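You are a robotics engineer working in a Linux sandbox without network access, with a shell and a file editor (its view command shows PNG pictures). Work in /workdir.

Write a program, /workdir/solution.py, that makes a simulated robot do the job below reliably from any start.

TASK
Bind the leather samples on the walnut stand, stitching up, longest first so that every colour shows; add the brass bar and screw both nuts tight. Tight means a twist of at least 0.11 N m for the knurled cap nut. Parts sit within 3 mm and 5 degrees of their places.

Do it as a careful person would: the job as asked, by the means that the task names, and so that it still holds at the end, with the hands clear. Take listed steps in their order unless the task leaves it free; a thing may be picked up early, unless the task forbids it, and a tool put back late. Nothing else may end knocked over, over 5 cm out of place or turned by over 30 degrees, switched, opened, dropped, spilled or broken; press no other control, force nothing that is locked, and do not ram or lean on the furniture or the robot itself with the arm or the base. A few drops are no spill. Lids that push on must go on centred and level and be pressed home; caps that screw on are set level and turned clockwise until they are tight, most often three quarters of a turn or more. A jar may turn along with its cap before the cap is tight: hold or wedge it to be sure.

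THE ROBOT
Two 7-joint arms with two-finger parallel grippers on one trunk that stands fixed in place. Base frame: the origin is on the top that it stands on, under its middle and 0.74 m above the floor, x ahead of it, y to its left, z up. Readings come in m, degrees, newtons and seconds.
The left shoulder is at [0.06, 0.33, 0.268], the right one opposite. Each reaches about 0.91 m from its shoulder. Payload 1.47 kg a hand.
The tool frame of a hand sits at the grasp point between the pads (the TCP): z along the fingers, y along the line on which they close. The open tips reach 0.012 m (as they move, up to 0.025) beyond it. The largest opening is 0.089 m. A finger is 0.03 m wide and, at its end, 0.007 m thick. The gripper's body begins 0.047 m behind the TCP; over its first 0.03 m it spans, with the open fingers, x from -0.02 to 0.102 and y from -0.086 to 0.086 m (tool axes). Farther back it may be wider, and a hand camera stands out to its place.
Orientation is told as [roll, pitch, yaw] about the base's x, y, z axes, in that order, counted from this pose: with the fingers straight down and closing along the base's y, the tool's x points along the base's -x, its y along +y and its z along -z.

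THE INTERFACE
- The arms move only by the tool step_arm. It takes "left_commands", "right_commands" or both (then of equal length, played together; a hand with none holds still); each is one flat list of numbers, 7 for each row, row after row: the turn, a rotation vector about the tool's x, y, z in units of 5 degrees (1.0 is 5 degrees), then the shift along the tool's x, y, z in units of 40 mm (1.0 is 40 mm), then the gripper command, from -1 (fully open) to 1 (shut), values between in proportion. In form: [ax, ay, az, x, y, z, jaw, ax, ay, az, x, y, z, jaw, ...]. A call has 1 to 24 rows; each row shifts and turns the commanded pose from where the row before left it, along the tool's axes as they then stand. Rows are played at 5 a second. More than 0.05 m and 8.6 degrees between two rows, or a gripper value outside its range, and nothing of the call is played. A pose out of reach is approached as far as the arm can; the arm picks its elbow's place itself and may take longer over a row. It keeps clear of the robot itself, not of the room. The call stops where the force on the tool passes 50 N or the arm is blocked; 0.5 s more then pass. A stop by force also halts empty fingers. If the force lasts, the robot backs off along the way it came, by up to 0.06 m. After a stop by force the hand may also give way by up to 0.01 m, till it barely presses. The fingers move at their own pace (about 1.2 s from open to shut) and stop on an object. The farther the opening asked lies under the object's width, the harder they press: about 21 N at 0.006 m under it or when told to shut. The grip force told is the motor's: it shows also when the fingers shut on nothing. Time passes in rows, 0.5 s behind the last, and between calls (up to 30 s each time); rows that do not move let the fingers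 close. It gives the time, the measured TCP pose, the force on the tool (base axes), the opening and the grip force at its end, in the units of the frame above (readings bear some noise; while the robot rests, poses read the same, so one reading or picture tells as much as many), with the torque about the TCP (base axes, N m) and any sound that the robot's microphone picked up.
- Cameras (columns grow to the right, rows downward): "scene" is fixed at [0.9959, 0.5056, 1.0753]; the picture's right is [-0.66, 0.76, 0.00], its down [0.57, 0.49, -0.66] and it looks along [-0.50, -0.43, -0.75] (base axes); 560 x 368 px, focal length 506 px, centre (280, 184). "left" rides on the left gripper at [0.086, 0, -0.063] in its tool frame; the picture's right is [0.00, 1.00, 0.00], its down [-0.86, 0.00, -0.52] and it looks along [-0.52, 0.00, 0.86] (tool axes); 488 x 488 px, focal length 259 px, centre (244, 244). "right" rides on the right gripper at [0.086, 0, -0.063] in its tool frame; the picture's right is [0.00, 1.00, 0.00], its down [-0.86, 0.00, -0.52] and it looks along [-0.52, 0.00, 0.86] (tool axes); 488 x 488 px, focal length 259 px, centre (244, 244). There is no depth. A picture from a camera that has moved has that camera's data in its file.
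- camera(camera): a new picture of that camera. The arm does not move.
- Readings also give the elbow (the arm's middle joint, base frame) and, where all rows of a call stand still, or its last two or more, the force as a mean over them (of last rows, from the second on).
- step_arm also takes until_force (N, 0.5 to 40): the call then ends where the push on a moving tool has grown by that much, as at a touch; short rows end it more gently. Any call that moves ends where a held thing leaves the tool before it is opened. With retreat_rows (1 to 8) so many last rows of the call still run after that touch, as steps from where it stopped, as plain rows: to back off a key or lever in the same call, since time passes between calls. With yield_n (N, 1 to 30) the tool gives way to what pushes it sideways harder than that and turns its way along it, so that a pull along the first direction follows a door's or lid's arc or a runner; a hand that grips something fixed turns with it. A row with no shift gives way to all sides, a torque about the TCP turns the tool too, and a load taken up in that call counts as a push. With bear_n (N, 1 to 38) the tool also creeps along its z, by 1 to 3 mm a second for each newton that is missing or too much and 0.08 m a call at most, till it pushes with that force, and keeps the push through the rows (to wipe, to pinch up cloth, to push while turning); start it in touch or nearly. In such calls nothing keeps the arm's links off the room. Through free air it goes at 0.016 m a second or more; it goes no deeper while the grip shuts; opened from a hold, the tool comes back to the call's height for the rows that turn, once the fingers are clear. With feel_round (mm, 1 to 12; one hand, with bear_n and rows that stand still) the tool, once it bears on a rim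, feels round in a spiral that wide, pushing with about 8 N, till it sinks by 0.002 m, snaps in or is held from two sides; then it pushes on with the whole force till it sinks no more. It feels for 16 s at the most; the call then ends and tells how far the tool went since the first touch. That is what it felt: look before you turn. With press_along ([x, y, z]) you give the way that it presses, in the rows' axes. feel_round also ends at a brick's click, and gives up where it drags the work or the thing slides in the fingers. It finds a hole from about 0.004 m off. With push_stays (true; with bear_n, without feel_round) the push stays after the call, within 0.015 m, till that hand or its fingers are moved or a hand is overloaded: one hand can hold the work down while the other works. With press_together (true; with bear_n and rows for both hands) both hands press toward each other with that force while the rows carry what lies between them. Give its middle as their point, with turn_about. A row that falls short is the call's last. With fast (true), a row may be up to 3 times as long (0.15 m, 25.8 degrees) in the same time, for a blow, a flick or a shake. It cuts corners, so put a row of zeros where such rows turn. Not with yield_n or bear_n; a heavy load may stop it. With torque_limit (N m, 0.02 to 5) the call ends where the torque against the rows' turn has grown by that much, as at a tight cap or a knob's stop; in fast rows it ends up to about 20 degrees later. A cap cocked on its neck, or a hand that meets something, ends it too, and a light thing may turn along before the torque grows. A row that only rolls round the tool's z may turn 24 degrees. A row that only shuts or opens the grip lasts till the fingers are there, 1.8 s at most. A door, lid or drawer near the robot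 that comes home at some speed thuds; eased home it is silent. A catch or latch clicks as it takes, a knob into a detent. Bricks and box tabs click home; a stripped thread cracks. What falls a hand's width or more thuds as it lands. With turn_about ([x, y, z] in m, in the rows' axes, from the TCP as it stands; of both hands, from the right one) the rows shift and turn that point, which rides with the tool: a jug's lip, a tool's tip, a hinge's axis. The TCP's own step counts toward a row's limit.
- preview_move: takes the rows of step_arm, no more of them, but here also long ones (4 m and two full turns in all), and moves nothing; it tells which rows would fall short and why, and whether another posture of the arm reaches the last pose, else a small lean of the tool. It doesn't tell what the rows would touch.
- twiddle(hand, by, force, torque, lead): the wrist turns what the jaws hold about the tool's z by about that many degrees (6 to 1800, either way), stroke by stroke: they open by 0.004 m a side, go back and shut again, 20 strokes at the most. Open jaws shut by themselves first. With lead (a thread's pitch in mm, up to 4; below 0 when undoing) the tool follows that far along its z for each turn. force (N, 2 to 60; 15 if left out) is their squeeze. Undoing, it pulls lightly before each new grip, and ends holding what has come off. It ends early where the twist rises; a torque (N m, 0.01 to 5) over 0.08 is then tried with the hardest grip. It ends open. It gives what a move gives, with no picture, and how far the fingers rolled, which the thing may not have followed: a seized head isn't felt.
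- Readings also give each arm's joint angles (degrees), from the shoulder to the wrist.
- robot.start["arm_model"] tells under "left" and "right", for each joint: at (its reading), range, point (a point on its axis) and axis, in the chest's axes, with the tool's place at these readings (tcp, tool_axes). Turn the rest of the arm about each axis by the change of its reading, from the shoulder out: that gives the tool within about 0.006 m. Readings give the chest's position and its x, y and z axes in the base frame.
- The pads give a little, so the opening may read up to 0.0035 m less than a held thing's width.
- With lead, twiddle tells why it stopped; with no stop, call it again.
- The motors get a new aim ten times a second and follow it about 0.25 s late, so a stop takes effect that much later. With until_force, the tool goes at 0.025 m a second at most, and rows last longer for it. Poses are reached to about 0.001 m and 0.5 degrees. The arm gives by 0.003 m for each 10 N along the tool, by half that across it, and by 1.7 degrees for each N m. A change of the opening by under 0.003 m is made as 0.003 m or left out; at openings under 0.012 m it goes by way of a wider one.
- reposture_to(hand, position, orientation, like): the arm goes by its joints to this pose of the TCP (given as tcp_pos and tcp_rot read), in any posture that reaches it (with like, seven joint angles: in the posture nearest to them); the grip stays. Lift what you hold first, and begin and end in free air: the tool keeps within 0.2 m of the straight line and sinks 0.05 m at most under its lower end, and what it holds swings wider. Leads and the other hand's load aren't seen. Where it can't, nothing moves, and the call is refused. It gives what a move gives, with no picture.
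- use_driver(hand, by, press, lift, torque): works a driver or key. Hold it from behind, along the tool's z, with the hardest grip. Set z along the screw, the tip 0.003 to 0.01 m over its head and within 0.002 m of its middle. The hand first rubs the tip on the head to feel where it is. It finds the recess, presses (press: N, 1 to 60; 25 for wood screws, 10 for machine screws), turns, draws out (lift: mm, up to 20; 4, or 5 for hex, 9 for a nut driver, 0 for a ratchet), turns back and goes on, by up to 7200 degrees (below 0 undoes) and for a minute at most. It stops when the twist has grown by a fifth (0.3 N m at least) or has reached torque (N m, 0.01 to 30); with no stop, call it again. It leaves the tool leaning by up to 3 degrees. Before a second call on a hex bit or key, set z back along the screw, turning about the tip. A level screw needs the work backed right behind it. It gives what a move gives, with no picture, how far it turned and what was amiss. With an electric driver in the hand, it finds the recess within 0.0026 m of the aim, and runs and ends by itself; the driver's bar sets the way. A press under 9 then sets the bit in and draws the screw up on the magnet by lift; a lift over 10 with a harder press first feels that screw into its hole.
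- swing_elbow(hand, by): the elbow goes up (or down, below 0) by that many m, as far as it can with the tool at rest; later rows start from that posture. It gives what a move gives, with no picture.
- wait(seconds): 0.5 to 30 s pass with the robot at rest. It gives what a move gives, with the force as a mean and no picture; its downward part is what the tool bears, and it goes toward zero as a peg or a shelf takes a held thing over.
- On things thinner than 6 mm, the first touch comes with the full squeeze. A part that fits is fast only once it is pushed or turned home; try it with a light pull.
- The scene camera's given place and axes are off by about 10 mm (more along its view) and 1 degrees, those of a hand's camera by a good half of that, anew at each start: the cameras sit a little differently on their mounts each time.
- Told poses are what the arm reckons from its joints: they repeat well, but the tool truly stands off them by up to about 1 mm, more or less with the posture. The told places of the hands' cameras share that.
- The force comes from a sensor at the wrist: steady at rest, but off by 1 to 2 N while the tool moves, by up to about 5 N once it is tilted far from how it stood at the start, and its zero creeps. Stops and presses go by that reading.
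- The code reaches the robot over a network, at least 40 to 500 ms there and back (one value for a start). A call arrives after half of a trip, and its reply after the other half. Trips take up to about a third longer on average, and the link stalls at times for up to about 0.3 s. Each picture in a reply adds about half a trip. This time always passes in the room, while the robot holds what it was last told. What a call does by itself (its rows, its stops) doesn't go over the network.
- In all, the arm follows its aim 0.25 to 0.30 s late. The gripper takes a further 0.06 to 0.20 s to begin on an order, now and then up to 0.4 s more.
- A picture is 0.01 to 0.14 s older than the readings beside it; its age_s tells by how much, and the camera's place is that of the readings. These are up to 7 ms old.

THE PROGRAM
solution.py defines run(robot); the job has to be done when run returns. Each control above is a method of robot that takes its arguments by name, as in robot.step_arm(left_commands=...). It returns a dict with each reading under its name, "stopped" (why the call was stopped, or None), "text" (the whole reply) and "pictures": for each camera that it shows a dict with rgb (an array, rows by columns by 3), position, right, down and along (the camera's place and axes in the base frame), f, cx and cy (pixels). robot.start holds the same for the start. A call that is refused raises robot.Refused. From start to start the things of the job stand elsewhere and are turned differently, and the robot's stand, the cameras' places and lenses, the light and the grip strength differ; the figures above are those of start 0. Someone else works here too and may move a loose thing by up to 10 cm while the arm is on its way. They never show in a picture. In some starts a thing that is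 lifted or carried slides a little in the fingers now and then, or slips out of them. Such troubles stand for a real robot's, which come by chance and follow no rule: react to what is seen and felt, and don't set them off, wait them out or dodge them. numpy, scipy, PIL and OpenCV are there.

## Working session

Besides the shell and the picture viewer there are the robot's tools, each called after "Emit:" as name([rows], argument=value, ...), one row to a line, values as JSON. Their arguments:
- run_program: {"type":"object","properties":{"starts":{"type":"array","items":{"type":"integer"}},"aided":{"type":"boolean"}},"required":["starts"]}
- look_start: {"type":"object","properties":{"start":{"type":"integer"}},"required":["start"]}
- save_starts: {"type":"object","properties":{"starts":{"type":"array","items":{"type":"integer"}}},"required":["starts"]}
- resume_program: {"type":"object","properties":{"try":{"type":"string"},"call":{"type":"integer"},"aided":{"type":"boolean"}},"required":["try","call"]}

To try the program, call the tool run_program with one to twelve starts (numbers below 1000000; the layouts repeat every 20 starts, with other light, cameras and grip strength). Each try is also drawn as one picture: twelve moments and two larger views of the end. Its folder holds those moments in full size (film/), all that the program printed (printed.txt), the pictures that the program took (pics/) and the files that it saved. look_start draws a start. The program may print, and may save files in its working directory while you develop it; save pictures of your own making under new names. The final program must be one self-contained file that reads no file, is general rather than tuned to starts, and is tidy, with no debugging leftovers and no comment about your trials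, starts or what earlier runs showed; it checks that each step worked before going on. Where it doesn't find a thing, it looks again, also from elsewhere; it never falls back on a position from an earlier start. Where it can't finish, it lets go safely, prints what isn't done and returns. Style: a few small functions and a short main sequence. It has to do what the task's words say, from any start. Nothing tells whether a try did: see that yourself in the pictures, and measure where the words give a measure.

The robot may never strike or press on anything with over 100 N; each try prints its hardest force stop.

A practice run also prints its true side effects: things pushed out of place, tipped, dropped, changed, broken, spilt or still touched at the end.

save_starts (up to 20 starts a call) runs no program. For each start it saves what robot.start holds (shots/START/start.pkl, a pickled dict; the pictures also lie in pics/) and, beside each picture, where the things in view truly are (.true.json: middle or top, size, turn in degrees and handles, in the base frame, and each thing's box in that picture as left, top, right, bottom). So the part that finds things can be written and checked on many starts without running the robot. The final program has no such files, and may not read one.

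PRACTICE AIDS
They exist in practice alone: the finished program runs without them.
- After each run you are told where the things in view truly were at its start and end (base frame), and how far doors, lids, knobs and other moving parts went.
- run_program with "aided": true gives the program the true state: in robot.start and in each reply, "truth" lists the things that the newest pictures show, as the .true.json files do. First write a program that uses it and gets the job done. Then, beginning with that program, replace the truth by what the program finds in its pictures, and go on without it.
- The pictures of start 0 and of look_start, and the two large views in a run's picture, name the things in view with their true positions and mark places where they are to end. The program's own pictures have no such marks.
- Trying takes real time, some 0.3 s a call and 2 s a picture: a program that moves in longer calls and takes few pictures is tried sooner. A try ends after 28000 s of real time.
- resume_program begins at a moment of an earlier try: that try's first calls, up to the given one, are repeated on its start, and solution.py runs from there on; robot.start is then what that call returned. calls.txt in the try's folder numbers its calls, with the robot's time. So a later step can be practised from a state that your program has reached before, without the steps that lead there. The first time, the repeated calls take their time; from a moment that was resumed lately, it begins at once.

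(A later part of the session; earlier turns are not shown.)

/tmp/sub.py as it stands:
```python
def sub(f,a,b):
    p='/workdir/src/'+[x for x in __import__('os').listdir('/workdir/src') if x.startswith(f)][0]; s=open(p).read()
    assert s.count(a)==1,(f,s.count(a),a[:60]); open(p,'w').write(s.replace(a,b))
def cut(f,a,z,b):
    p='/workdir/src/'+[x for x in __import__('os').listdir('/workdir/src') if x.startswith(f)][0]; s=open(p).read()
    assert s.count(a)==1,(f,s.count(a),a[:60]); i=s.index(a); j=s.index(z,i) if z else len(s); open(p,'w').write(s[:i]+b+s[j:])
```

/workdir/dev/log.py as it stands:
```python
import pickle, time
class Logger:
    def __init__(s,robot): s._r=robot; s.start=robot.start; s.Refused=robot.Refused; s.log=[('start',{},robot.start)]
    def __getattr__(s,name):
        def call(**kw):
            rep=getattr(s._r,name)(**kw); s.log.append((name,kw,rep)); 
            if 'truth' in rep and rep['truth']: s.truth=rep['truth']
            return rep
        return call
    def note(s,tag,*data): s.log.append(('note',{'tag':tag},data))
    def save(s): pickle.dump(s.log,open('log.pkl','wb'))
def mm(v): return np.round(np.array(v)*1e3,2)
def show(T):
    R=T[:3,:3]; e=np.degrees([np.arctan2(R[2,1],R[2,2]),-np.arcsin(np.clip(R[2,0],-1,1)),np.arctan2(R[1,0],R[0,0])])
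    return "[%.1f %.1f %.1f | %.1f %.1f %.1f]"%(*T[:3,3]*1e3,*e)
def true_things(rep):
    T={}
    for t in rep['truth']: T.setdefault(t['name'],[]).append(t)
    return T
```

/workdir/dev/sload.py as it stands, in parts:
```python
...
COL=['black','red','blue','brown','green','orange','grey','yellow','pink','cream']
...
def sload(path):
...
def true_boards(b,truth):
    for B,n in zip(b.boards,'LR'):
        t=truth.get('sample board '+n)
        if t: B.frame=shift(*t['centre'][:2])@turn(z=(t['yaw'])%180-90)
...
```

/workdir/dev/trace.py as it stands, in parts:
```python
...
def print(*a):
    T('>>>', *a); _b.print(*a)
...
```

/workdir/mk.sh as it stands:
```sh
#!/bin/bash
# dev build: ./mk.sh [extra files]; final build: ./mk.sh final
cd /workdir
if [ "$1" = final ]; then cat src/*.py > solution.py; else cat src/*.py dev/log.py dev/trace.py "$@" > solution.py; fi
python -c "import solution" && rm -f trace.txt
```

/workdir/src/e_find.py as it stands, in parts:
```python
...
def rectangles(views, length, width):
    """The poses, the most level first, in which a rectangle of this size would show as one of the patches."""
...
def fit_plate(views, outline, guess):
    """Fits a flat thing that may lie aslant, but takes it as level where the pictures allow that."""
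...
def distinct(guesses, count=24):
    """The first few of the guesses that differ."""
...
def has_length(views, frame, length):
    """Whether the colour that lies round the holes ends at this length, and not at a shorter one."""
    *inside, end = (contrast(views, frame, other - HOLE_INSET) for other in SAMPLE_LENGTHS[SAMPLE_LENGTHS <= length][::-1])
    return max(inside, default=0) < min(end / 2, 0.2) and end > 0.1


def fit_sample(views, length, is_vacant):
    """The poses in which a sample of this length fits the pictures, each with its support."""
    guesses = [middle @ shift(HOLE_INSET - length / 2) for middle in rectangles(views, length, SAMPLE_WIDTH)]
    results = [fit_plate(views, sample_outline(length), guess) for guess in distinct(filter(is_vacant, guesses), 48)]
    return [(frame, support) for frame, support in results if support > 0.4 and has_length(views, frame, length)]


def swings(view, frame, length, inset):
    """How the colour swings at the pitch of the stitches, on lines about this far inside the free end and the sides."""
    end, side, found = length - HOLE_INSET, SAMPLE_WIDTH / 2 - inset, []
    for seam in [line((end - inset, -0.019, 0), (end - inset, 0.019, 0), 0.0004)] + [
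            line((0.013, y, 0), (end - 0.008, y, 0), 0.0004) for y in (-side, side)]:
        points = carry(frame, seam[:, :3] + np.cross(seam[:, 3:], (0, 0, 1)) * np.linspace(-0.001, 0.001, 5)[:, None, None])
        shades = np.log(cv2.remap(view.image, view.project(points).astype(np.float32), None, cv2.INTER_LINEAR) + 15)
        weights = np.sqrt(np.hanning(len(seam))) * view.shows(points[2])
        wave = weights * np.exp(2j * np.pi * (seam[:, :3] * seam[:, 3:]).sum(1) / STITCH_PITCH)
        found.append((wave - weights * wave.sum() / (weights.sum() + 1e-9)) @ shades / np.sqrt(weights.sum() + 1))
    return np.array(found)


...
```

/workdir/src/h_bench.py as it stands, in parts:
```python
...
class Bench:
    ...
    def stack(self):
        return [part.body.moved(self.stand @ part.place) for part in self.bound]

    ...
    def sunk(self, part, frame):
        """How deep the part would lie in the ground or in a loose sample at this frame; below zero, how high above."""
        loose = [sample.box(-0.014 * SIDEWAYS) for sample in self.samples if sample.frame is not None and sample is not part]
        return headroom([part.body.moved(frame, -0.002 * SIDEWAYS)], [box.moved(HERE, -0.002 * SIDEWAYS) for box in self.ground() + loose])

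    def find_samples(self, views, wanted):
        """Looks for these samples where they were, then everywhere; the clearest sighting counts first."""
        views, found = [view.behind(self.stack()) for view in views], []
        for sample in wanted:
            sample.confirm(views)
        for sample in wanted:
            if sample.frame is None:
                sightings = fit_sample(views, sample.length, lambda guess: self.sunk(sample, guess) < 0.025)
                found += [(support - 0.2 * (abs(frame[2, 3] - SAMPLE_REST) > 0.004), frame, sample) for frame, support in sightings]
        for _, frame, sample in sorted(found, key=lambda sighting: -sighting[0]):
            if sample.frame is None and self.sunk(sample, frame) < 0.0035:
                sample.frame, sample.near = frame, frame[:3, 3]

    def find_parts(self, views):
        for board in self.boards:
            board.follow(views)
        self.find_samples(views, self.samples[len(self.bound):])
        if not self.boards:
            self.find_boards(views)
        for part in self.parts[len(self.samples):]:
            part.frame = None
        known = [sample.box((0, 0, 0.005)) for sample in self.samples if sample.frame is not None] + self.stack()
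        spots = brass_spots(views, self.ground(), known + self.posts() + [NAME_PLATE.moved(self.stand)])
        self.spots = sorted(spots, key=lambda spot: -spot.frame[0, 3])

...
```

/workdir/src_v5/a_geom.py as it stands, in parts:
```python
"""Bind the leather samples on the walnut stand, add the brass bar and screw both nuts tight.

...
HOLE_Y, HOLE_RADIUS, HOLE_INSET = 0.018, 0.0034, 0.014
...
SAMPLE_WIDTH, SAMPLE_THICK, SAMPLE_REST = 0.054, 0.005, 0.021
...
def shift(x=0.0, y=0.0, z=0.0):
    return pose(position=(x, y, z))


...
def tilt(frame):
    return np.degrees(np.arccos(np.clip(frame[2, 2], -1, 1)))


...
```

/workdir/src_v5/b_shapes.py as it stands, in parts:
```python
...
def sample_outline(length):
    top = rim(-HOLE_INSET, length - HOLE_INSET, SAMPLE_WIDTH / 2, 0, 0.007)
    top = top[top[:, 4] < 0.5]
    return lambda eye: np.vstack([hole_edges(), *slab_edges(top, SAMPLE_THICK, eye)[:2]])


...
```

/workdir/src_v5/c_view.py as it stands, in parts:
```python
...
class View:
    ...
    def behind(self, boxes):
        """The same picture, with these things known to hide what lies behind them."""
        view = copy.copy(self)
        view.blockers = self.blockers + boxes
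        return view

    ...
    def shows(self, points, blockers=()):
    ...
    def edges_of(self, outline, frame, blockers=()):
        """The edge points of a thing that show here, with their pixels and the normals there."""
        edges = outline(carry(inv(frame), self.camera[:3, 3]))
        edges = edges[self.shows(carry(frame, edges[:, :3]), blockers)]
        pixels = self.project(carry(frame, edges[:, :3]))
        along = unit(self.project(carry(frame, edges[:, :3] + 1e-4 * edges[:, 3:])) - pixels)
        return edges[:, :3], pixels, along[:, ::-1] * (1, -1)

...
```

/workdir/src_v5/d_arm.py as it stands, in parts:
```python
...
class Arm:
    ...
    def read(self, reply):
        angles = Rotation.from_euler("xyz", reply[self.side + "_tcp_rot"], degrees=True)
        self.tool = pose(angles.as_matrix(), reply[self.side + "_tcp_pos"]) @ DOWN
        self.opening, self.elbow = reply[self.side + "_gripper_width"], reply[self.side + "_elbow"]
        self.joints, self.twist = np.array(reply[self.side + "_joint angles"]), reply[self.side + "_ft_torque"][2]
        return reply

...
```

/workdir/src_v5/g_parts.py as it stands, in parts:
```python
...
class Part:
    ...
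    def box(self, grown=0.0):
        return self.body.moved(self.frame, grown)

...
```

```bash
cd /workdir; cat > /tmp/b2.py <<'E'
exec(open('/workdir/dev/sload.py').read())
rows=[]
files=sorted(glob.glob('/tmp/sd/*.pkl'))[int(sys.argv[1])::2]
for f in files:
    b,views,truth,D=sload(f); true_boards(b,truth); views=[v.behind(b.stack()) for v in views]
    if not views: continue
    moved=[]
    for k,s in enumerate(b.samples):
        t=truth.get(COL[k]+' leather sample')
        if s not in b.bound and (k==len(b.bound) or t and np.linalg.norm(s.box().frame[:3,3]-t['centre'])>0.008): s.frame=None; moved.append((k,s,t))
    for k,s,t in moved:
        guesses=[m@shift(HOLE_INSET-s.length/2) for m in rectangles(views,s.length,SAMPLE_WIDTH)]
        res=[fit_plate(views,s.outline,g) for g in distinct(filter(lambda g:b.sunk(s,g)<0.025,guesses),48)]
        for fr,sup in res:
            if sup>0.3:
                c=(fr@s.body.frame)[:3,3]
                rows.append(dict(f=f[8:-4],k=k,fr=fr,sup=sup,sunk=b.sunk(s,fr),len=has_length(views,fr,s.length),err=np.linalg.norm(c-t['centre']) if t else 9,t=t,n=sum(len(v.edges_of(s.outline,fr)[0]) for v in views)))
        rows.append(dict(f=f[8:-4],k=k,fr=None,t=t))
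pickle.dump(rows,open(f'/tmp/srows{sys.argv[1]}.pkl','wb'))
E
(time python /tmp/b2.py 0) 2>&1 | grep real & OMP_NUM_THREADS=1 python /tmp/b2.py 1; wait
cat > /tmp/b3.py <<'E'
exec(open('/workdir/dev/sload.py').read())
rows=sum([pickle.load(open(f'/tmp/srows{k}.pkl','rb')) for k in (0,1)],[])
prev=None
for f,k in sorted({(r['f'],r['k']) for r in rows}):
    R=[r for r in rows if r['f']==f and r['k']==k]; t=R[-1]['t']; R=[r for r in R if r['fr'] is not None]
    good=max([r for r in R if r['err']<0.005],key=lambda r:r['sup'],default=None); bad=max([r for r in R if r['err']>=0.005 and r['len'] and r['sunk']<0.008],key=lambda r:r['sup'],default=None)
    d=lambda r:'-' if not r else f"{r['sup']:.2f} sunk {r['sunk']*1e3:.1f} n{r['n']} {'' if r['len'] else 'NOLEN'} e{r['err']*1e3:.0f}"
    if good and good['sup']>0.6 and good['len'] and good['sunk']<0.003 and (not bad or bad['sup']<0.4): continue
    print(f[4:].replace('start','').replace('survey','S').replace('round','R'),k+1,t and (mm(t['centre']).astype(int).tolist(),t['tilt']),'| G',d(good),'| B',d(bad),*([mm(bad['fr'][:3,3]).astype(int),int(tilt(bad['fr']))] if bad else []))
E
python /tmp/b3.py | cut -c1-140
```

```text
real	6m18.427s
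60_0250_S 5 ([294, -3, 14], 26) | G 0.83 sunk -1.0 n588  e1 | B 0.57 sunk -0.6 n574  e7 [254  -7  18] 22
72_0347_S 9 ([263, 90, 29], 59) | G - | B 0.40 sunk 6.4 n211  e199 [388 225  19] 0
72_0398_S 9 ([263, 90, 29], 59) | G - | B 0.44 sunk 6.5 n184  e200 [388 226  19] 0
72_0449_S 9 ([263, 90, 29], 59) | G - | B 0.33 sunk -63.0 n79  e310 [-43 189  82] 16
72_0500_S 9 ([263, 90, 29], 59) | G - | B 0.36 sunk 6.1 n204  e198 [389 223  19] 0
72_0550_S 9 ([263, 90, 29], 59) | G - | B 0.43 sunk 6.2 n197  e196 [388 221  19] 0
72_0602_S 9 ([263, 90, 29], 59) | G - | B 0.38 sunk 4.7 n173  e197 [369 243  31] 17
72_0658_S 9 ([263, 90, 29], 59) | G - | B 0.47 sunk -1000.0 n47  e493 [ 445 -385   31] 0
72_0719_S 9 ([263, 90, 29], 59) | G - | B 0.30 sunk -20.4 n278  e69 [258  57  91] 13
72_0774_S 9 ([263, 90, 29], 59) | G - | B 0.32 sunk -25.1 n228  e69 [256  63  93] 13
60_0178_S 3 ([309, 58, 32], 0) | G 0.86 sunk -0.5 n518  e1 | B 0.48 sunk 4.6 n381  e122 [294 160  21] 0
60_0458_S 8 ([301, -34, 11], 162) | G 0.93 sunk -0.6 n439  e1 | B 0.42 sunk 2.4 n307  e119 [414 -62  26] 31
60_0510_S 8 ([300, -60, 11], 161) | G 0.94 sunk -0.7 n390  e0 | B 0.42 sunk -0.4 n318  e118 [413 -82  26] 34
60_0533_R 8 ([300, -60, 11], 161) | G 0.91 sunk -0.6 n291  e0 | B 0.41 sunk -1000.0 n32  e273 [ 296 -314   25] 61
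60_0571_S 9 ([414, -99, 19], 0) | G 0.91 sunk 0.1 n247  e1 | B 0.42 sunk -1.6 n242  e12 [413 -83  25] 26
60_0602_R 8 ([300, -60, 11], 161) | G - | B -
60_0602_R 9 ([414, -99, 19], 0) | G - | B -
60_0640_S 8 ([300, -60, 11], 161) | G 0.92 sunk -0.9 n431  e0 | B 0.41 sunk -1.2 n324  e118 [413 -83  26] 32
60_0640_S 9 ([414, -99, 19], 0) | G 0.91 sunk -0.2 n247  e1 | B 0.43 sunk 5.9 n158  e342 [413 224  20] 0
60_0734_R 8 ([300, -60, 11], 161) | G 0.82 sunk -0.9 n239  e1 | B 0.52 sunk -34.5 n24  e120 [381  33  62] 0
60_0734_R 9 ([414, -99, 19], 0) | G 0.95 sunk -0.3 n83  e1 | B 0.47 sunk -1000.0 n79  e325 [ 440 -429   76] 28
60_0777_S 8 ([300, -60, 11], 161) | G 0.93 sunk -0.6 n389  e0 | B 0.43 sunk -0.1 n311  e118 [413 -83  26] 34
60_0777_S 9 ([414, -99, 19], 0) | G 0.94 sunk -0.0 n253  e1 | B 0.41 sunk -1000.0 n22  e286 [ 440 -399    5] 32
60_0810_R 8 ([300, -60, 11], 161) | G 0.93 sunk -0.1 n182  e0 | B 0.69 sunk -1000.0 n68  e457 [742 -97 -17] 88
60_0888_R 8 ([300, -60, 11], 161) | G - | B -
60_0888_R 9 ([414, -99, 19], 0) | G - | B -
60_0926_S 9 ([414, -99, 19], 0) | G 0.93 sunk 0.0 n257  e1 | B 0.49 sunk 7.0 n150  e154 [ 385 -252   28] 33
60_0953_R 8 ([300, -60, 11], 161) | G - | B -
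60_0953_R 9 ([414, -99, 19], 0) | G - | B -
60_0990_S 9 ([414, -99, 19], 0) | G 0.91 sunk 0.1 n247  e1 | B 0.42 sunk 3.3 n131  e340 [414 223  28] 13
60_1031_R 8 ([300, -60, 11], 161) | G - | B -
60_1031_R 9 ([414, -99, 19], 0) | G - | B -
60_1069_S 9 ([414, -99, 19], 0) | G 0.93 sunk 0.0 n293  e1 | B 0.46 sunk 5.9 n197  e337 [414 220  20] 0
60_1111_R 8 ([300, -60, 11], 161) | G - | B -
60_1111_R 9 ([414, -99, 19], 0) | G - | B -
61_0176_S 3 ([327, 63, 32], 0) | G 0.86 sunk -0.8 n562  e1 | B 0.50 sunk 4.8 n326  e149 [268 163  20] 0
61_0237_S 3 ([326, 56, 32], 0) | G 0.77 sunk -0.9 n511  e0 | B 0.54 sunk 4.4 n337  e153 [268 163  21] 0
61_0582_R 9 ([399, -58, 19], 0) | G 0.94 sunk -0.0 n288  e1 | B 0.40 sunk -1000.0 n46  e323 [ 241 -350   13] 10
61_0634_S 9 ([348, -2, 13], 24) | G 0.83 sunk -1.1 n390  e1 | B 0.42 sunk 5.9 n165  e250 [388 226  20] 0
61_0730_S 9 ([421, 6, 15], 21) | G 0.89 sunk -0.5 n236  e0 | B 0.48 sunk 6.9 n205  e241 [374 243  27] 18
64_0226_S 4 ([243, 42, 37], 0) | G 0.80 sunk -0.5 n439  e1 | B 0.50 sunk 5.3 n296  e216 [ 222 -161   20] 0
64_0314_S 5 ([222, -37, 8], 13) | G 0.91 sunk -0.6 n403  e1 | B 0.41 sunk -46.0 n116  e190 [ 14 -30  61] 28
64_0366_S 5 ([241, -42, 9], 15) | G 0.85 sunk -0.4 n422  e1 | B 0.41 sunk -37.5 n86  e392 [-39 209  65] 73
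64_0450_S 5 ([241, -41, 9], 14) | G 0.86 sunk -0.6 n411  e0 | B 0.41 sunk -10.3 n395  e16 [205 -33  21] 10
64_0709_S 5 ([260, -38, 8], 12) | G 0.90 sunk -0.1 n412  e1 | B 0.44 sunk -4.0 n484  e22 [222 -26  28] 58
64_0792_S 5 ([261, -42, 9], 14) | G 0.87 sunk -0.4 n446  e1 | B 0.44 sunk 0.1 n509  e11 [221 -38  19] 38
64_0885_S 5 ([246, -49, 9], 13) | G 0.92 sunk -0.4 n409  e0 | B 0.41 sunk -39.8 n162  e288 [ 401 -290   64] 35
64_0946_S 5 ([246, -49, 9], 13) | G 0.90 sunk -0.4 n427  e0 | B 0.43 sunk 0.8 n423  e5 [209 -43  18] 17
64_0946_S 8 ([347, -250, 19], 0) | G 0.93 sunk -0.1 n152  e1 | B 0.44 sunk 0.2 n106  e5 [ 365 -248   20] 0
64_0946_S 9 ([346, -86, 19], 0) | G 0.95 sunk 0.0 n290  e1 | B 0.41 sunk -30.7 n74  e145 [ 373 -226   55] 8
64_0999_S 6 ([335, -168, 19], 0) | G 0.89 sunk -0.2 n350  e0 | B 0.41 sunk -5.4 n305  e12 [ 301 -170   36] 25
64_1041_S 5 ([234, -50, 9], 14) | G 0.84 sunk -0.8 n380  e1 | B 0.47 sunk -4.9 n375  e6 [195 -52  16] 15
64_1041_S 9 ([346, -86, 19], 0) | G 0.93 sunk -0.1 n330  e1 | B 0.51 sunk -1000.0 n65  e521 [-92 177  32] 19
64_1095_S 8 ([347, -250, 19], 0) | G 0.95 sunk -0.0 n143  e0 | B 0.41 sunk -6.4 n121  e405 [397 153  52] 28
64_1160_S 5 ([193, -52, 9], 15) | G 0.83 sunk -0.7 n391  e1 | B 0.41 sunk -1.7 n444  e21 [158 -40  29] 58
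64_1202_S 5 ([193, -52, 9], 15) | G 0.86 sunk -1.1 n414  e1 | B 0.52 sunk -53.2 n221  e261 [ 266 -316   14] 61
64_1246_S 5 ([193, -52, 9], 15) | G 0.85 sunk -0.6 n357  e1 | B 0.49 sunk 0.5 n314  e206 [188 151  40] 63
64_1246_S 9 ([346, -86, 19], 0) | G 0.92 sunk 0.2 n314  e1 | B 0.43 sunk -24.5 n115  e150 [ 336 -233   50] 10
64_1315_S 8 ([347, -250, 19], 0) | G 0.92 sunk -0.2 n125  e0 | B 0.61 sunk -0.5 n176  e406 [357 154  30] 25
64_1344_R 5 ([193, -52, 9], 15) | G - | B -
64_1344_R 6 ([335, -169, 19], 0) | G - | B -
64_1344_R 8 ([347, -250, 19], 0) | G - | B -
64_1344_R 9 ([346, -86, 19], 0) | G - | B 0.43 sunk 7.9 n76  e328 [422 237  17] 7
64_1383_S 5 ([193, -52, 9], 15) | G 0.84 sunk -1.0 n294  e1 | B 0.55 sunk -4.5 n294  e6 [154 -53  16] 15
64_1383_S 6 ([335, -169, 19], 0) | G 0.92 sunk -0.2 n290  e1 | B 0.43 sunk 7.7 n331  e5 [ 370 -167   16] 12
64_1449_S 8 ([347, -250, 19], 0) | G 0.90 sunk -0.4 n178  e0 | B 0.41 sunk -11.4 n265  e404 [357 151  41] 20
64_1501_S 6 ([343, -178, 19], 0) | G 0.92 sunk -0.1 n248  e1 | B 0.41 sunk -22.0 n285  e169 [177 -73  37] 14
64_1523_R 5 ([202, -63, 9], 15) | G 0.54 sunk 0.5 n370  e1 | B 0.86 sunk 0.1 n29  e185 [ 386 -175   20] 0
64_1523_R 6 ([343, -178, 19], 0) | G 0.92 sunk 0.3 n27  e2 | B 0.69 sunk 5.7 n155  e159 [ 199 -292   12] 30
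64_1523_R 8 ([356, -259, 19], 0) | G - | B 0.86 sunk 1.9 n18  e84 [ 361 -174   26] 7
64_1523_R 9 ([353, -96, 19], 0) | G 0.88 sunk -0.1 n183 NOLEN e1 | B 0.58 sunk 0.9 n174  e209 [ 204 -264   28] 30
64_1571_S 5 ([202, -63, 9], 15) | G 0.86 sunk -0.5 n343  e0 | B 0.48 sunk -3.5 n383  e17 [165 -55  25] 49
64_1571_S 8 ([356, -259, 19], 0) | G 0.95 sunk -0.4 n184  e0 | B 0.42 sunk 7.5 n367  e164 [329 -96  13] 13
64_1571_S 9 ([353, -96, 19], 0) | G 0.93 sunk -0.1 n303  e1 | B 0.40 sunk -23.8 n171  e151 [ 330 -246   49] 11
64_1605_R 5 ([202, -63, 9], 15) | G 0.95 sunk -0.9 n190  e1 | B 0.58 sunk -1000.0 n76  e346 [ 345 -350   53] 59
64_1605_R 6 ([343, -178, 19], 0) | G 0.90 sunk -0.1 n129 NOLEN e1 | B 0.52 sunk -4.5 n168  e180 [165 -69  18] 11
64_1605_R 8 ([356, -259, 19], 0) | G 0.93 sunk 0.0 n130 NOLEN e1 | B 0.59 sunk 3.8 n68  e163 [328 -99  27] 12
64_1605_R 9 ([353, -96, 19], 0) | G 0.92 sunk -0.1 n50  e1 | B 0.49 sunk -33.7 n76  e106 [ 306 -167   85] 49
66_0307_S 6 ([329, -76, 21], 3) | G 0.77 sunk 0.1 n388  e1 | B 0.48 sunk -4.8 n388  e7 [294 -76  28] 16
66_0653_S 8 ([187, 126, 17], 15) | G 0.84 sunk -0.5 n222  e2 | B 0.43 sunk 0.8 n291  e292 [401 -55  27] 34
66_0754_S 8 ([147, 125, 18], 15) | G 0.85 sunk -1.1 n218  e1 | B 0.41 sunk 1.1 n301  e321 [402 -55  26] 34
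69_0117_S 1 ([333, 104, 16], 29) | G 0.71 sunk -2.9 n632  e2 | B 0.42 sunk 5.2 n371  e233 [245 -72  20] 0
69_0385_S 9 ([336, -47, 15], 20) | G - | B 0.31 sunk -32.6 n65  e457 [-51 208  56] 49
69_0438_S 6 ([340, -26, 10], 16) | G 0.81 sunk -0.5 n422  e1 | B 0.53 sunk -0.1 n279  e223 [254 162  40] 61
69_0438_S 8 ([337, -249, 19], 0) | G 0.84 sunk 0.1 n168  e1 | B 0.60 sunk -52.3 n195  e83 [ 267 -315   17] 58
69_0438_S 9 ([338, -55, 13], 19) | G - | B 0.36 sunk -21.5 n163  e186 [ 310 -238   47] 15
69_0480_S 8 ([338, -267, 19], 0) | G 0.83 sunk -0.1 n168  e1 | B 0.42 sunk -3.5 n158  e6 [ 360 -268   26] 10
69_0480_S 9 ([354, -68, 11], 18) | G - | B 0.43 sunk -28.5 n158  e190 [ 312 -250   55] 13
69_0497_R 8 ([338, -267, 19], 0) | G - | B -
69_0497_R 9 ([354, -68, 11], 18) | G - | B -
69_0534_S 6 ([355, -43, 9], 15) | G 0.87 sunk -0.8 n427  e1 | B 0.46 sunk -11.6 n425  e5 [321 -38  16] 0
69_0534_S 9 ([354, -68, 11], 18) | G - | B 0.33 sunk -26.0 n185  e188 [ 314 -249   51] 11
69_0567_R 8 ([338, -267, 19], 0) | G - | B -
69_0567_R 9 ([354, -68, 11], 18) | G - | B 0.35 sunk -4.9 n88  e222 [282 147  17] 0
69_0605_S 9 ([354, -68, 11], 18) | G - | B 0.37 sunk -23.1 n176  e190 [ 313 -252   48] 11
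69_0646_R 8 ([338, -267, 19], 0) | G 0.88 sunk 0.1 n217  e1 | B 0.52 sunk 4.4 n216  e11 [ 308 -272   16] 0
69_0646_R 9 ([354, -68, 11], 18) | G - | B 0.38 sunk -1000.0 n39  e342 [ 308 -393   -5] 54
69_0684_S 9 ([354, -68, 11], 18) | G - | B 0.46 sunk -39.6 n50  e479 [-35 202  66] 73
69_0722_R 8 ([338, -267, 19], 0) | G - | B 0.46 sunk -17.2 n54  e190 [ 540 -229   44] 21
69_0722_R 9 ([354, -68, 11], 18) | G - | B -
69_0760_S 8 ([338, -267, 19], 0) | G 0.84 sunk -0.3 n174  e1 | B 0.44 sunk 2.2 n337  e434 [344 165  28] 30
69_0760_S 9 ([354, -68, 11], 18) | G - | B 0.34 sunk -18.2 n163  e190 [ 350 -255   47] 13
69_0801_R 8 ([338, -267, 19], 0) | G - | B 0.47 sunk -1000.0 n40  e364 [ 716 -237    0] 18
69_0801_R 9 ([354, -68, 11], 18) | G - | B 0.44 sunk -1000.0 n54  e332 [ 667 -197   19] 18
69_0840_S 9 ([354, -68, 11], 18) | G - | B 0.33 sunk -26.4 n185  e187 [ 313 -248   52] 11
69_0869_R 8 ([338, -267, 19], 0) | G - | B -
69_0869_R 9 ([354, -68, 11], 18) | G - | B -
69_0906_S 6 ([355, -43, 9], 15) | G 0.83 sunk -0.9 n464  e1 | B 0.57 sunk -0.2 n446  e6 [321 -37  15] 25
69_0906_S 9 ([354, -68, 11], 18) | G - | B -
69_0958_S 6 ([365, -55, 10], 16) | G 0.83 sunk -1.0 n414  e1 | B 0.44 sunk 4.6 n415  e6 [329 -53   7] 14
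69_0958_S 9 ([359, -78, 11], 20) | G - | B 0.35 sunk -26.6 n177  e183 [ 316 -252   54] 11
69_0980_R 6 ([365, -55, 10], 16) | G 0.86 sunk -0.7 n332  e1 | B 0.46 sunk -1.9 n72  e216 [ 172 -210   22] 18
69_0980_R 8 ([339, -273, 19], 0) | G - | B -
69_0980_R 9 ([359, -78, 11], 20) | G - | B 0.43 sunk -7.5 n134  e182 [ 318 -255   28] 0
69_1019_S 9 ([359, -78, 11], 20) | G - | B 0.37 sunk -34.5 n129  e175 [ 367 -249   60] 10
69_1053_R 6 ([365, -55, 10], 16) | G 0.86 sunk -0.8 n339  e1 | B 0.45 sunk -0.9 n62  e238 [ 172 -218   36] 15
69_1053_R 9 ([359, -78, 11], 20) | G - | B 0.45 sunk -6.2 n163  e185 [ 319 -259   27] 0
69_1098_S 9 ([359, -78, 11], 20) | G - | B 0.38 sunk -23.0 n172  e188 [ 314 -259   48] 11
69_1126_R 6 ([365, -55, 10], 16) | G - | B 0.70 sunk 6.2 n76  e16 [336 -37   6] 15
69_1126_R 8 ([339, -273, 19], 0) | G 0.87 sunk -0.5 n105  e1 | B 0.50 sunk -19.2 n70  e174 [312 -94  39] 18
69_1126_R 9 ([359, -78, 11], 20) | G - | B 0.45 sunk -30.7 n64  e80 [ 300 -125   57] 19
72_0147_S 2 ([294, -14, 15], 28) | G 0.81 sunk -0.3 n645  e1 | B 0.61 sunk -1.2 n670  e5 [237 -15  18] 24
72_0201_S 2 ([457, -12, 12], 12) | G 0.88 sunk 3.9 n366  e0 | B 0.35 sunk -13.5 n487  e164 [254  56  45] 8
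72_0222_R 2 ([457, -12, 12], 12) | G 0.82 sunk 3.8 n356  e1 | B 0.40 sunk -1000.0 n30  e412 [ 430 -430  -14] 37
72_0260_S 2 ([457, -12, 12], 12) | G 0.88 sunk 4.2 n380  e1 | B -
72_0295_R 2 ([457, -12, 12], 12) | G 0.60 sunk 3.9 n306  e1 | B 0.79 sunk 1.1 n119  e313 [ 365 -366  -16] 21
72_0342_S 2 ([457, -12, 12], 12) | G 0.89 sunk 4.1 n351  e1 | B 0.37 sunk -18.8 n459  e161 [253  44  46] 0
72_0376_R 2 ([457, -12, 12], 12) | G - | B -
72_0413_S 2 ([457, -12, 12], 12) | G 0.87 sunk 3.9 n359  e1 | B -
72_0483_S 2 ([457, -12, 12], 12) | G 0.83 sunk 3.9 n362  e1 | B 0.33 sunk -3.7 n568  e164 [249  44  39] 15
72_0545_S 2 ([457, -12, 12], 12) | G 0.91 sunk 4.3 n364  e1 | B -
72_0613_S 2 ([457, -12, 12], 12) | G 0.87 sunk 3.9 n358  e0 | B -
72_0652_R 2 ([457, -12, 12], 12) | G - | B 0.32 sunk -1000.0 n287  e474 [ 154 -416   18] 61
72_0687_S 2 ([457, -12, 12], 12) | G 0.90 sunk 3.8 n437  e0 | B 0.34 sunk -0.0 n295  e302 [164 165  25] 21
72_0726_R 2 ([457, -12, 12], 12) | G - | B 0.53 sunk -1000.0 n142  e573 [ 341 -627   67] 0
72_0770_S 2 ([457, -12, 12], 12) | G 0.87 sunk 4.3 n319  e1 | B 0.48 sunk 6.9 n66  e150 [375  45  22] 2
72_0808_R 2 ([457, -12, 12], 12) | G - | B 0.33 sunk -1000.0 n234  e367 [ 344 -353  -19] 55
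73_0284_S 4 ([267, 124, 21], 4) | G - | B 0.38 sunk -8.4 n317  e23 [223 129  33] 19
73_0330_R 4 ([267, 124, 21], 4) | G 0.76 sunk -0.9 n318  e1 | B 0.58 sunk -25.9 n107  e250 [ 280 -121   57] 10
73_0630_S 7 ([353, 107, 21], 45) | G 0.64 sunk -3.4 n381  e3 | B 0.92 sunk 4.5 n53  e76 [269  64  48] 0
73_0671_S 7 ([354, 113, 17], 33) | G 0.76 sunk -1.6 n374  e0 | B 0.95 sunk 4.7 n56  e81 [269  64  48] 0
73_0842_R 7 ([365, 143, 8], 12) | G - | B -
73_0957_S 10 ([388, 270, 19], 0) | G 0.73 sunk 0.1 n127  e1 | B 0.48 sunk -65.6 n73  e411 [-21 187  83] 18
73_0990_R 10 ([388, 270, 19], 0) | G - | B -
73_1059_R 10 ([388, 270, 19], 0) | G 0.80 sunk -0.2 n121 NOLEN e1 | B -
73_1134_R 10 ([388, 270, 19], 0) | G 0.83 sunk 0.1 n229  e1 | B 0.82 sunk -33.3 n73  e356 [357 -83  55] 17
75_0121_S 1 ([289, 55, 22], 0) | G 0.50 sunk -0.9 n568  e1 | B 0.50 sunk -71.7 n65  e293 [-48 -21  76] 16
75_0346_S 6 ([262, 55, 47], 0) | G 0.51 sunk 1.2 n375  e1 | B -
75_0490_S 8 ([249, 59, 56], 0) | G 0.50 sunk -0.7 n353  e2 | B -
75_0607_S 10 ([241, 53, 66], 0) | G 0.54 sunk 0.5 n299  e1 | B -
```

```bash
cd /workdir; cat > /tmp/ed.py <<'E'
exec(open('/tmp/sub.py').read())
cut('e_','def fit_sample(','def swings','''def fit_sample(views, length, is_vacant):
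    """The poses in which a sample of this length fits the pictures, each with a score that grows with how much of it shows."""
    guesses, outline = [middle @ shift(HOLE_INSET - length / 2) for middle in rectangles(views, length, SAMPLE_WIDTH)], sample_outline(length)
    for guess in distinct(filter(is_vacant, guesses), 48):
        frame, support = fit_plate(views, outline, guess)
        seen = sum(len(view.edges_of(outline, frame)[0]) for view in views)
        if support > 0.4 and frame[2, 3] > 0 and has_length(views, frame, length):
            yield frame, support * seen / (seen + 60) - 0.2 * (abs(frame[2, 3] - SAMPLE_REST) > 0.004 or tilt(frame) > 2)


''')
cut('h_','''                sightings = fit_sample(views''','''    def find_parts''','''                found += [(*sighting, sample) for sighting in fit_sample(views, sample.length, lambda guess: self.sunk(sample, guess) < 0.025)]
        for frame, score, sample in sorted(found, key=lambda sighting: -sighting[1]):
            if sample.frame is None and score > 0.28 and -0.012 < self.sunk(sample, frame) < (0.006 if score > 0.48 and tilt(frame) > 2 else 0.0035):
                sample.frame, sample.near = frame, frame[:3, 3]

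''')
E
python /tmp/ed.py; cat > /tmp/b4.py <<'E'
exec(open('/workdir/dev/sload.py').read())
files=sorted(glob.glob('/tmp/sd/*.pkl'))[int(sys.argv[1])::2]; ok=0
for f in files:
    b,views,truth,D=sload(f); true_boards(b,truth)
    if not views: continue
    s0=b.samples[len(b.bound)]; s0.frame=None
    wanted=b.samples[len(b.bound):] if D['kind']=='survey' else [s0]
    if D['kind']!='survey':
        for k,s in enumerate(b.samples):
            t=truth.get(COL[k]+' leather sample')
            if t and s.frame is not None: s.frame=shift(*(t['centre']-s.box().frame[:3,3]))@s.frame
    b.find_samples(views,wanted); out=[]
    for s in wanted:
        k=b.samples.index(s); t=truth.get(COL[k]+' leather sample')
        if s.frame is None:
            if t and D['kind']=='survey': out.append(f'miss{k+1}')
        elif not t or np.linalg.norm(s.box().frame[:3,3]-t['centre'])>0.005: out.append(f'WRONG{k+1} {show(s.frame)}')
    if out: print(f[12:-4].replace('start','').replace('survey','S'),*out)
    else: ok+=1
print('ok',ok)
E
export OMP_NUM_THREADS=1; python /tmp/b4.py 0 > /tmp/o0 & python /tmp/b4.py 1 > /tmp/o1; wait; sort /tmp/o0 /tmp/o1 | paste -sd';' | fold -w 220
```

```text
61_0469_S miss9;69_0385_S miss9;69_0438_S miss9;69_0480_S miss9;69_0534_S miss9;69_0605_S miss9;69_0684_S miss9;69_0760_S miss9;69_0840_S miss9;69_0906_S miss9;69_0958_S miss9;69_1019_S miss9;69_1098_S miss9;72_0347_S mi
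ss9;72_0398_S miss9;72_0449_S miss9;72_0500_S miss9;72_0550_S miss9;72_0602_S miss9;72_0658_S miss9;72_0719_S miss9;72_0774_S miss9;73_0284_S miss4;75_0121_S miss1;75_0346_S miss6;75_0490_S miss8;75_0607_S miss10;ok 55;o
k 59
```

```bash
cd /workdir; grep -n "def find_samples" -A14 src/h_bench.py; ls /tmp/sd | wc -l; ./mk.sh && echo built
```

```text
198:    def find_samples(self, views, wanted):
199-        """Looks for these samples where they were, then everywhere; the clearest sighting counts first."""
200-        views, found = [view.behind(self.stack()) for view in views], []
201-        for sample in wanted:
202-            sample.confirm(views)
203-        for sample in wanted:
204-            if sample.frame is None:
205-                found += [(*sighting, sample) for sighting in fit_sample(views, sample.length, lambda guess: self.sunk(sample, guess) < 0.025)]
206-        for frame, score, sample in sorted(found, key=lambda sighting: -sighting[1]):
207-            if sample.frame is None and score > 0.28 and -0.012 < self.sunk(sample, frame) < (0.006 if score > 0.48 and tilt(frame) > 2 else 0.0035):
208-                sample.frame, sample.near = frame, frame[:3, 3]
209-
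210-    def find_parts(self, views):
211-        for board in self.boards:
212-            board.follow(views)
141
built
```

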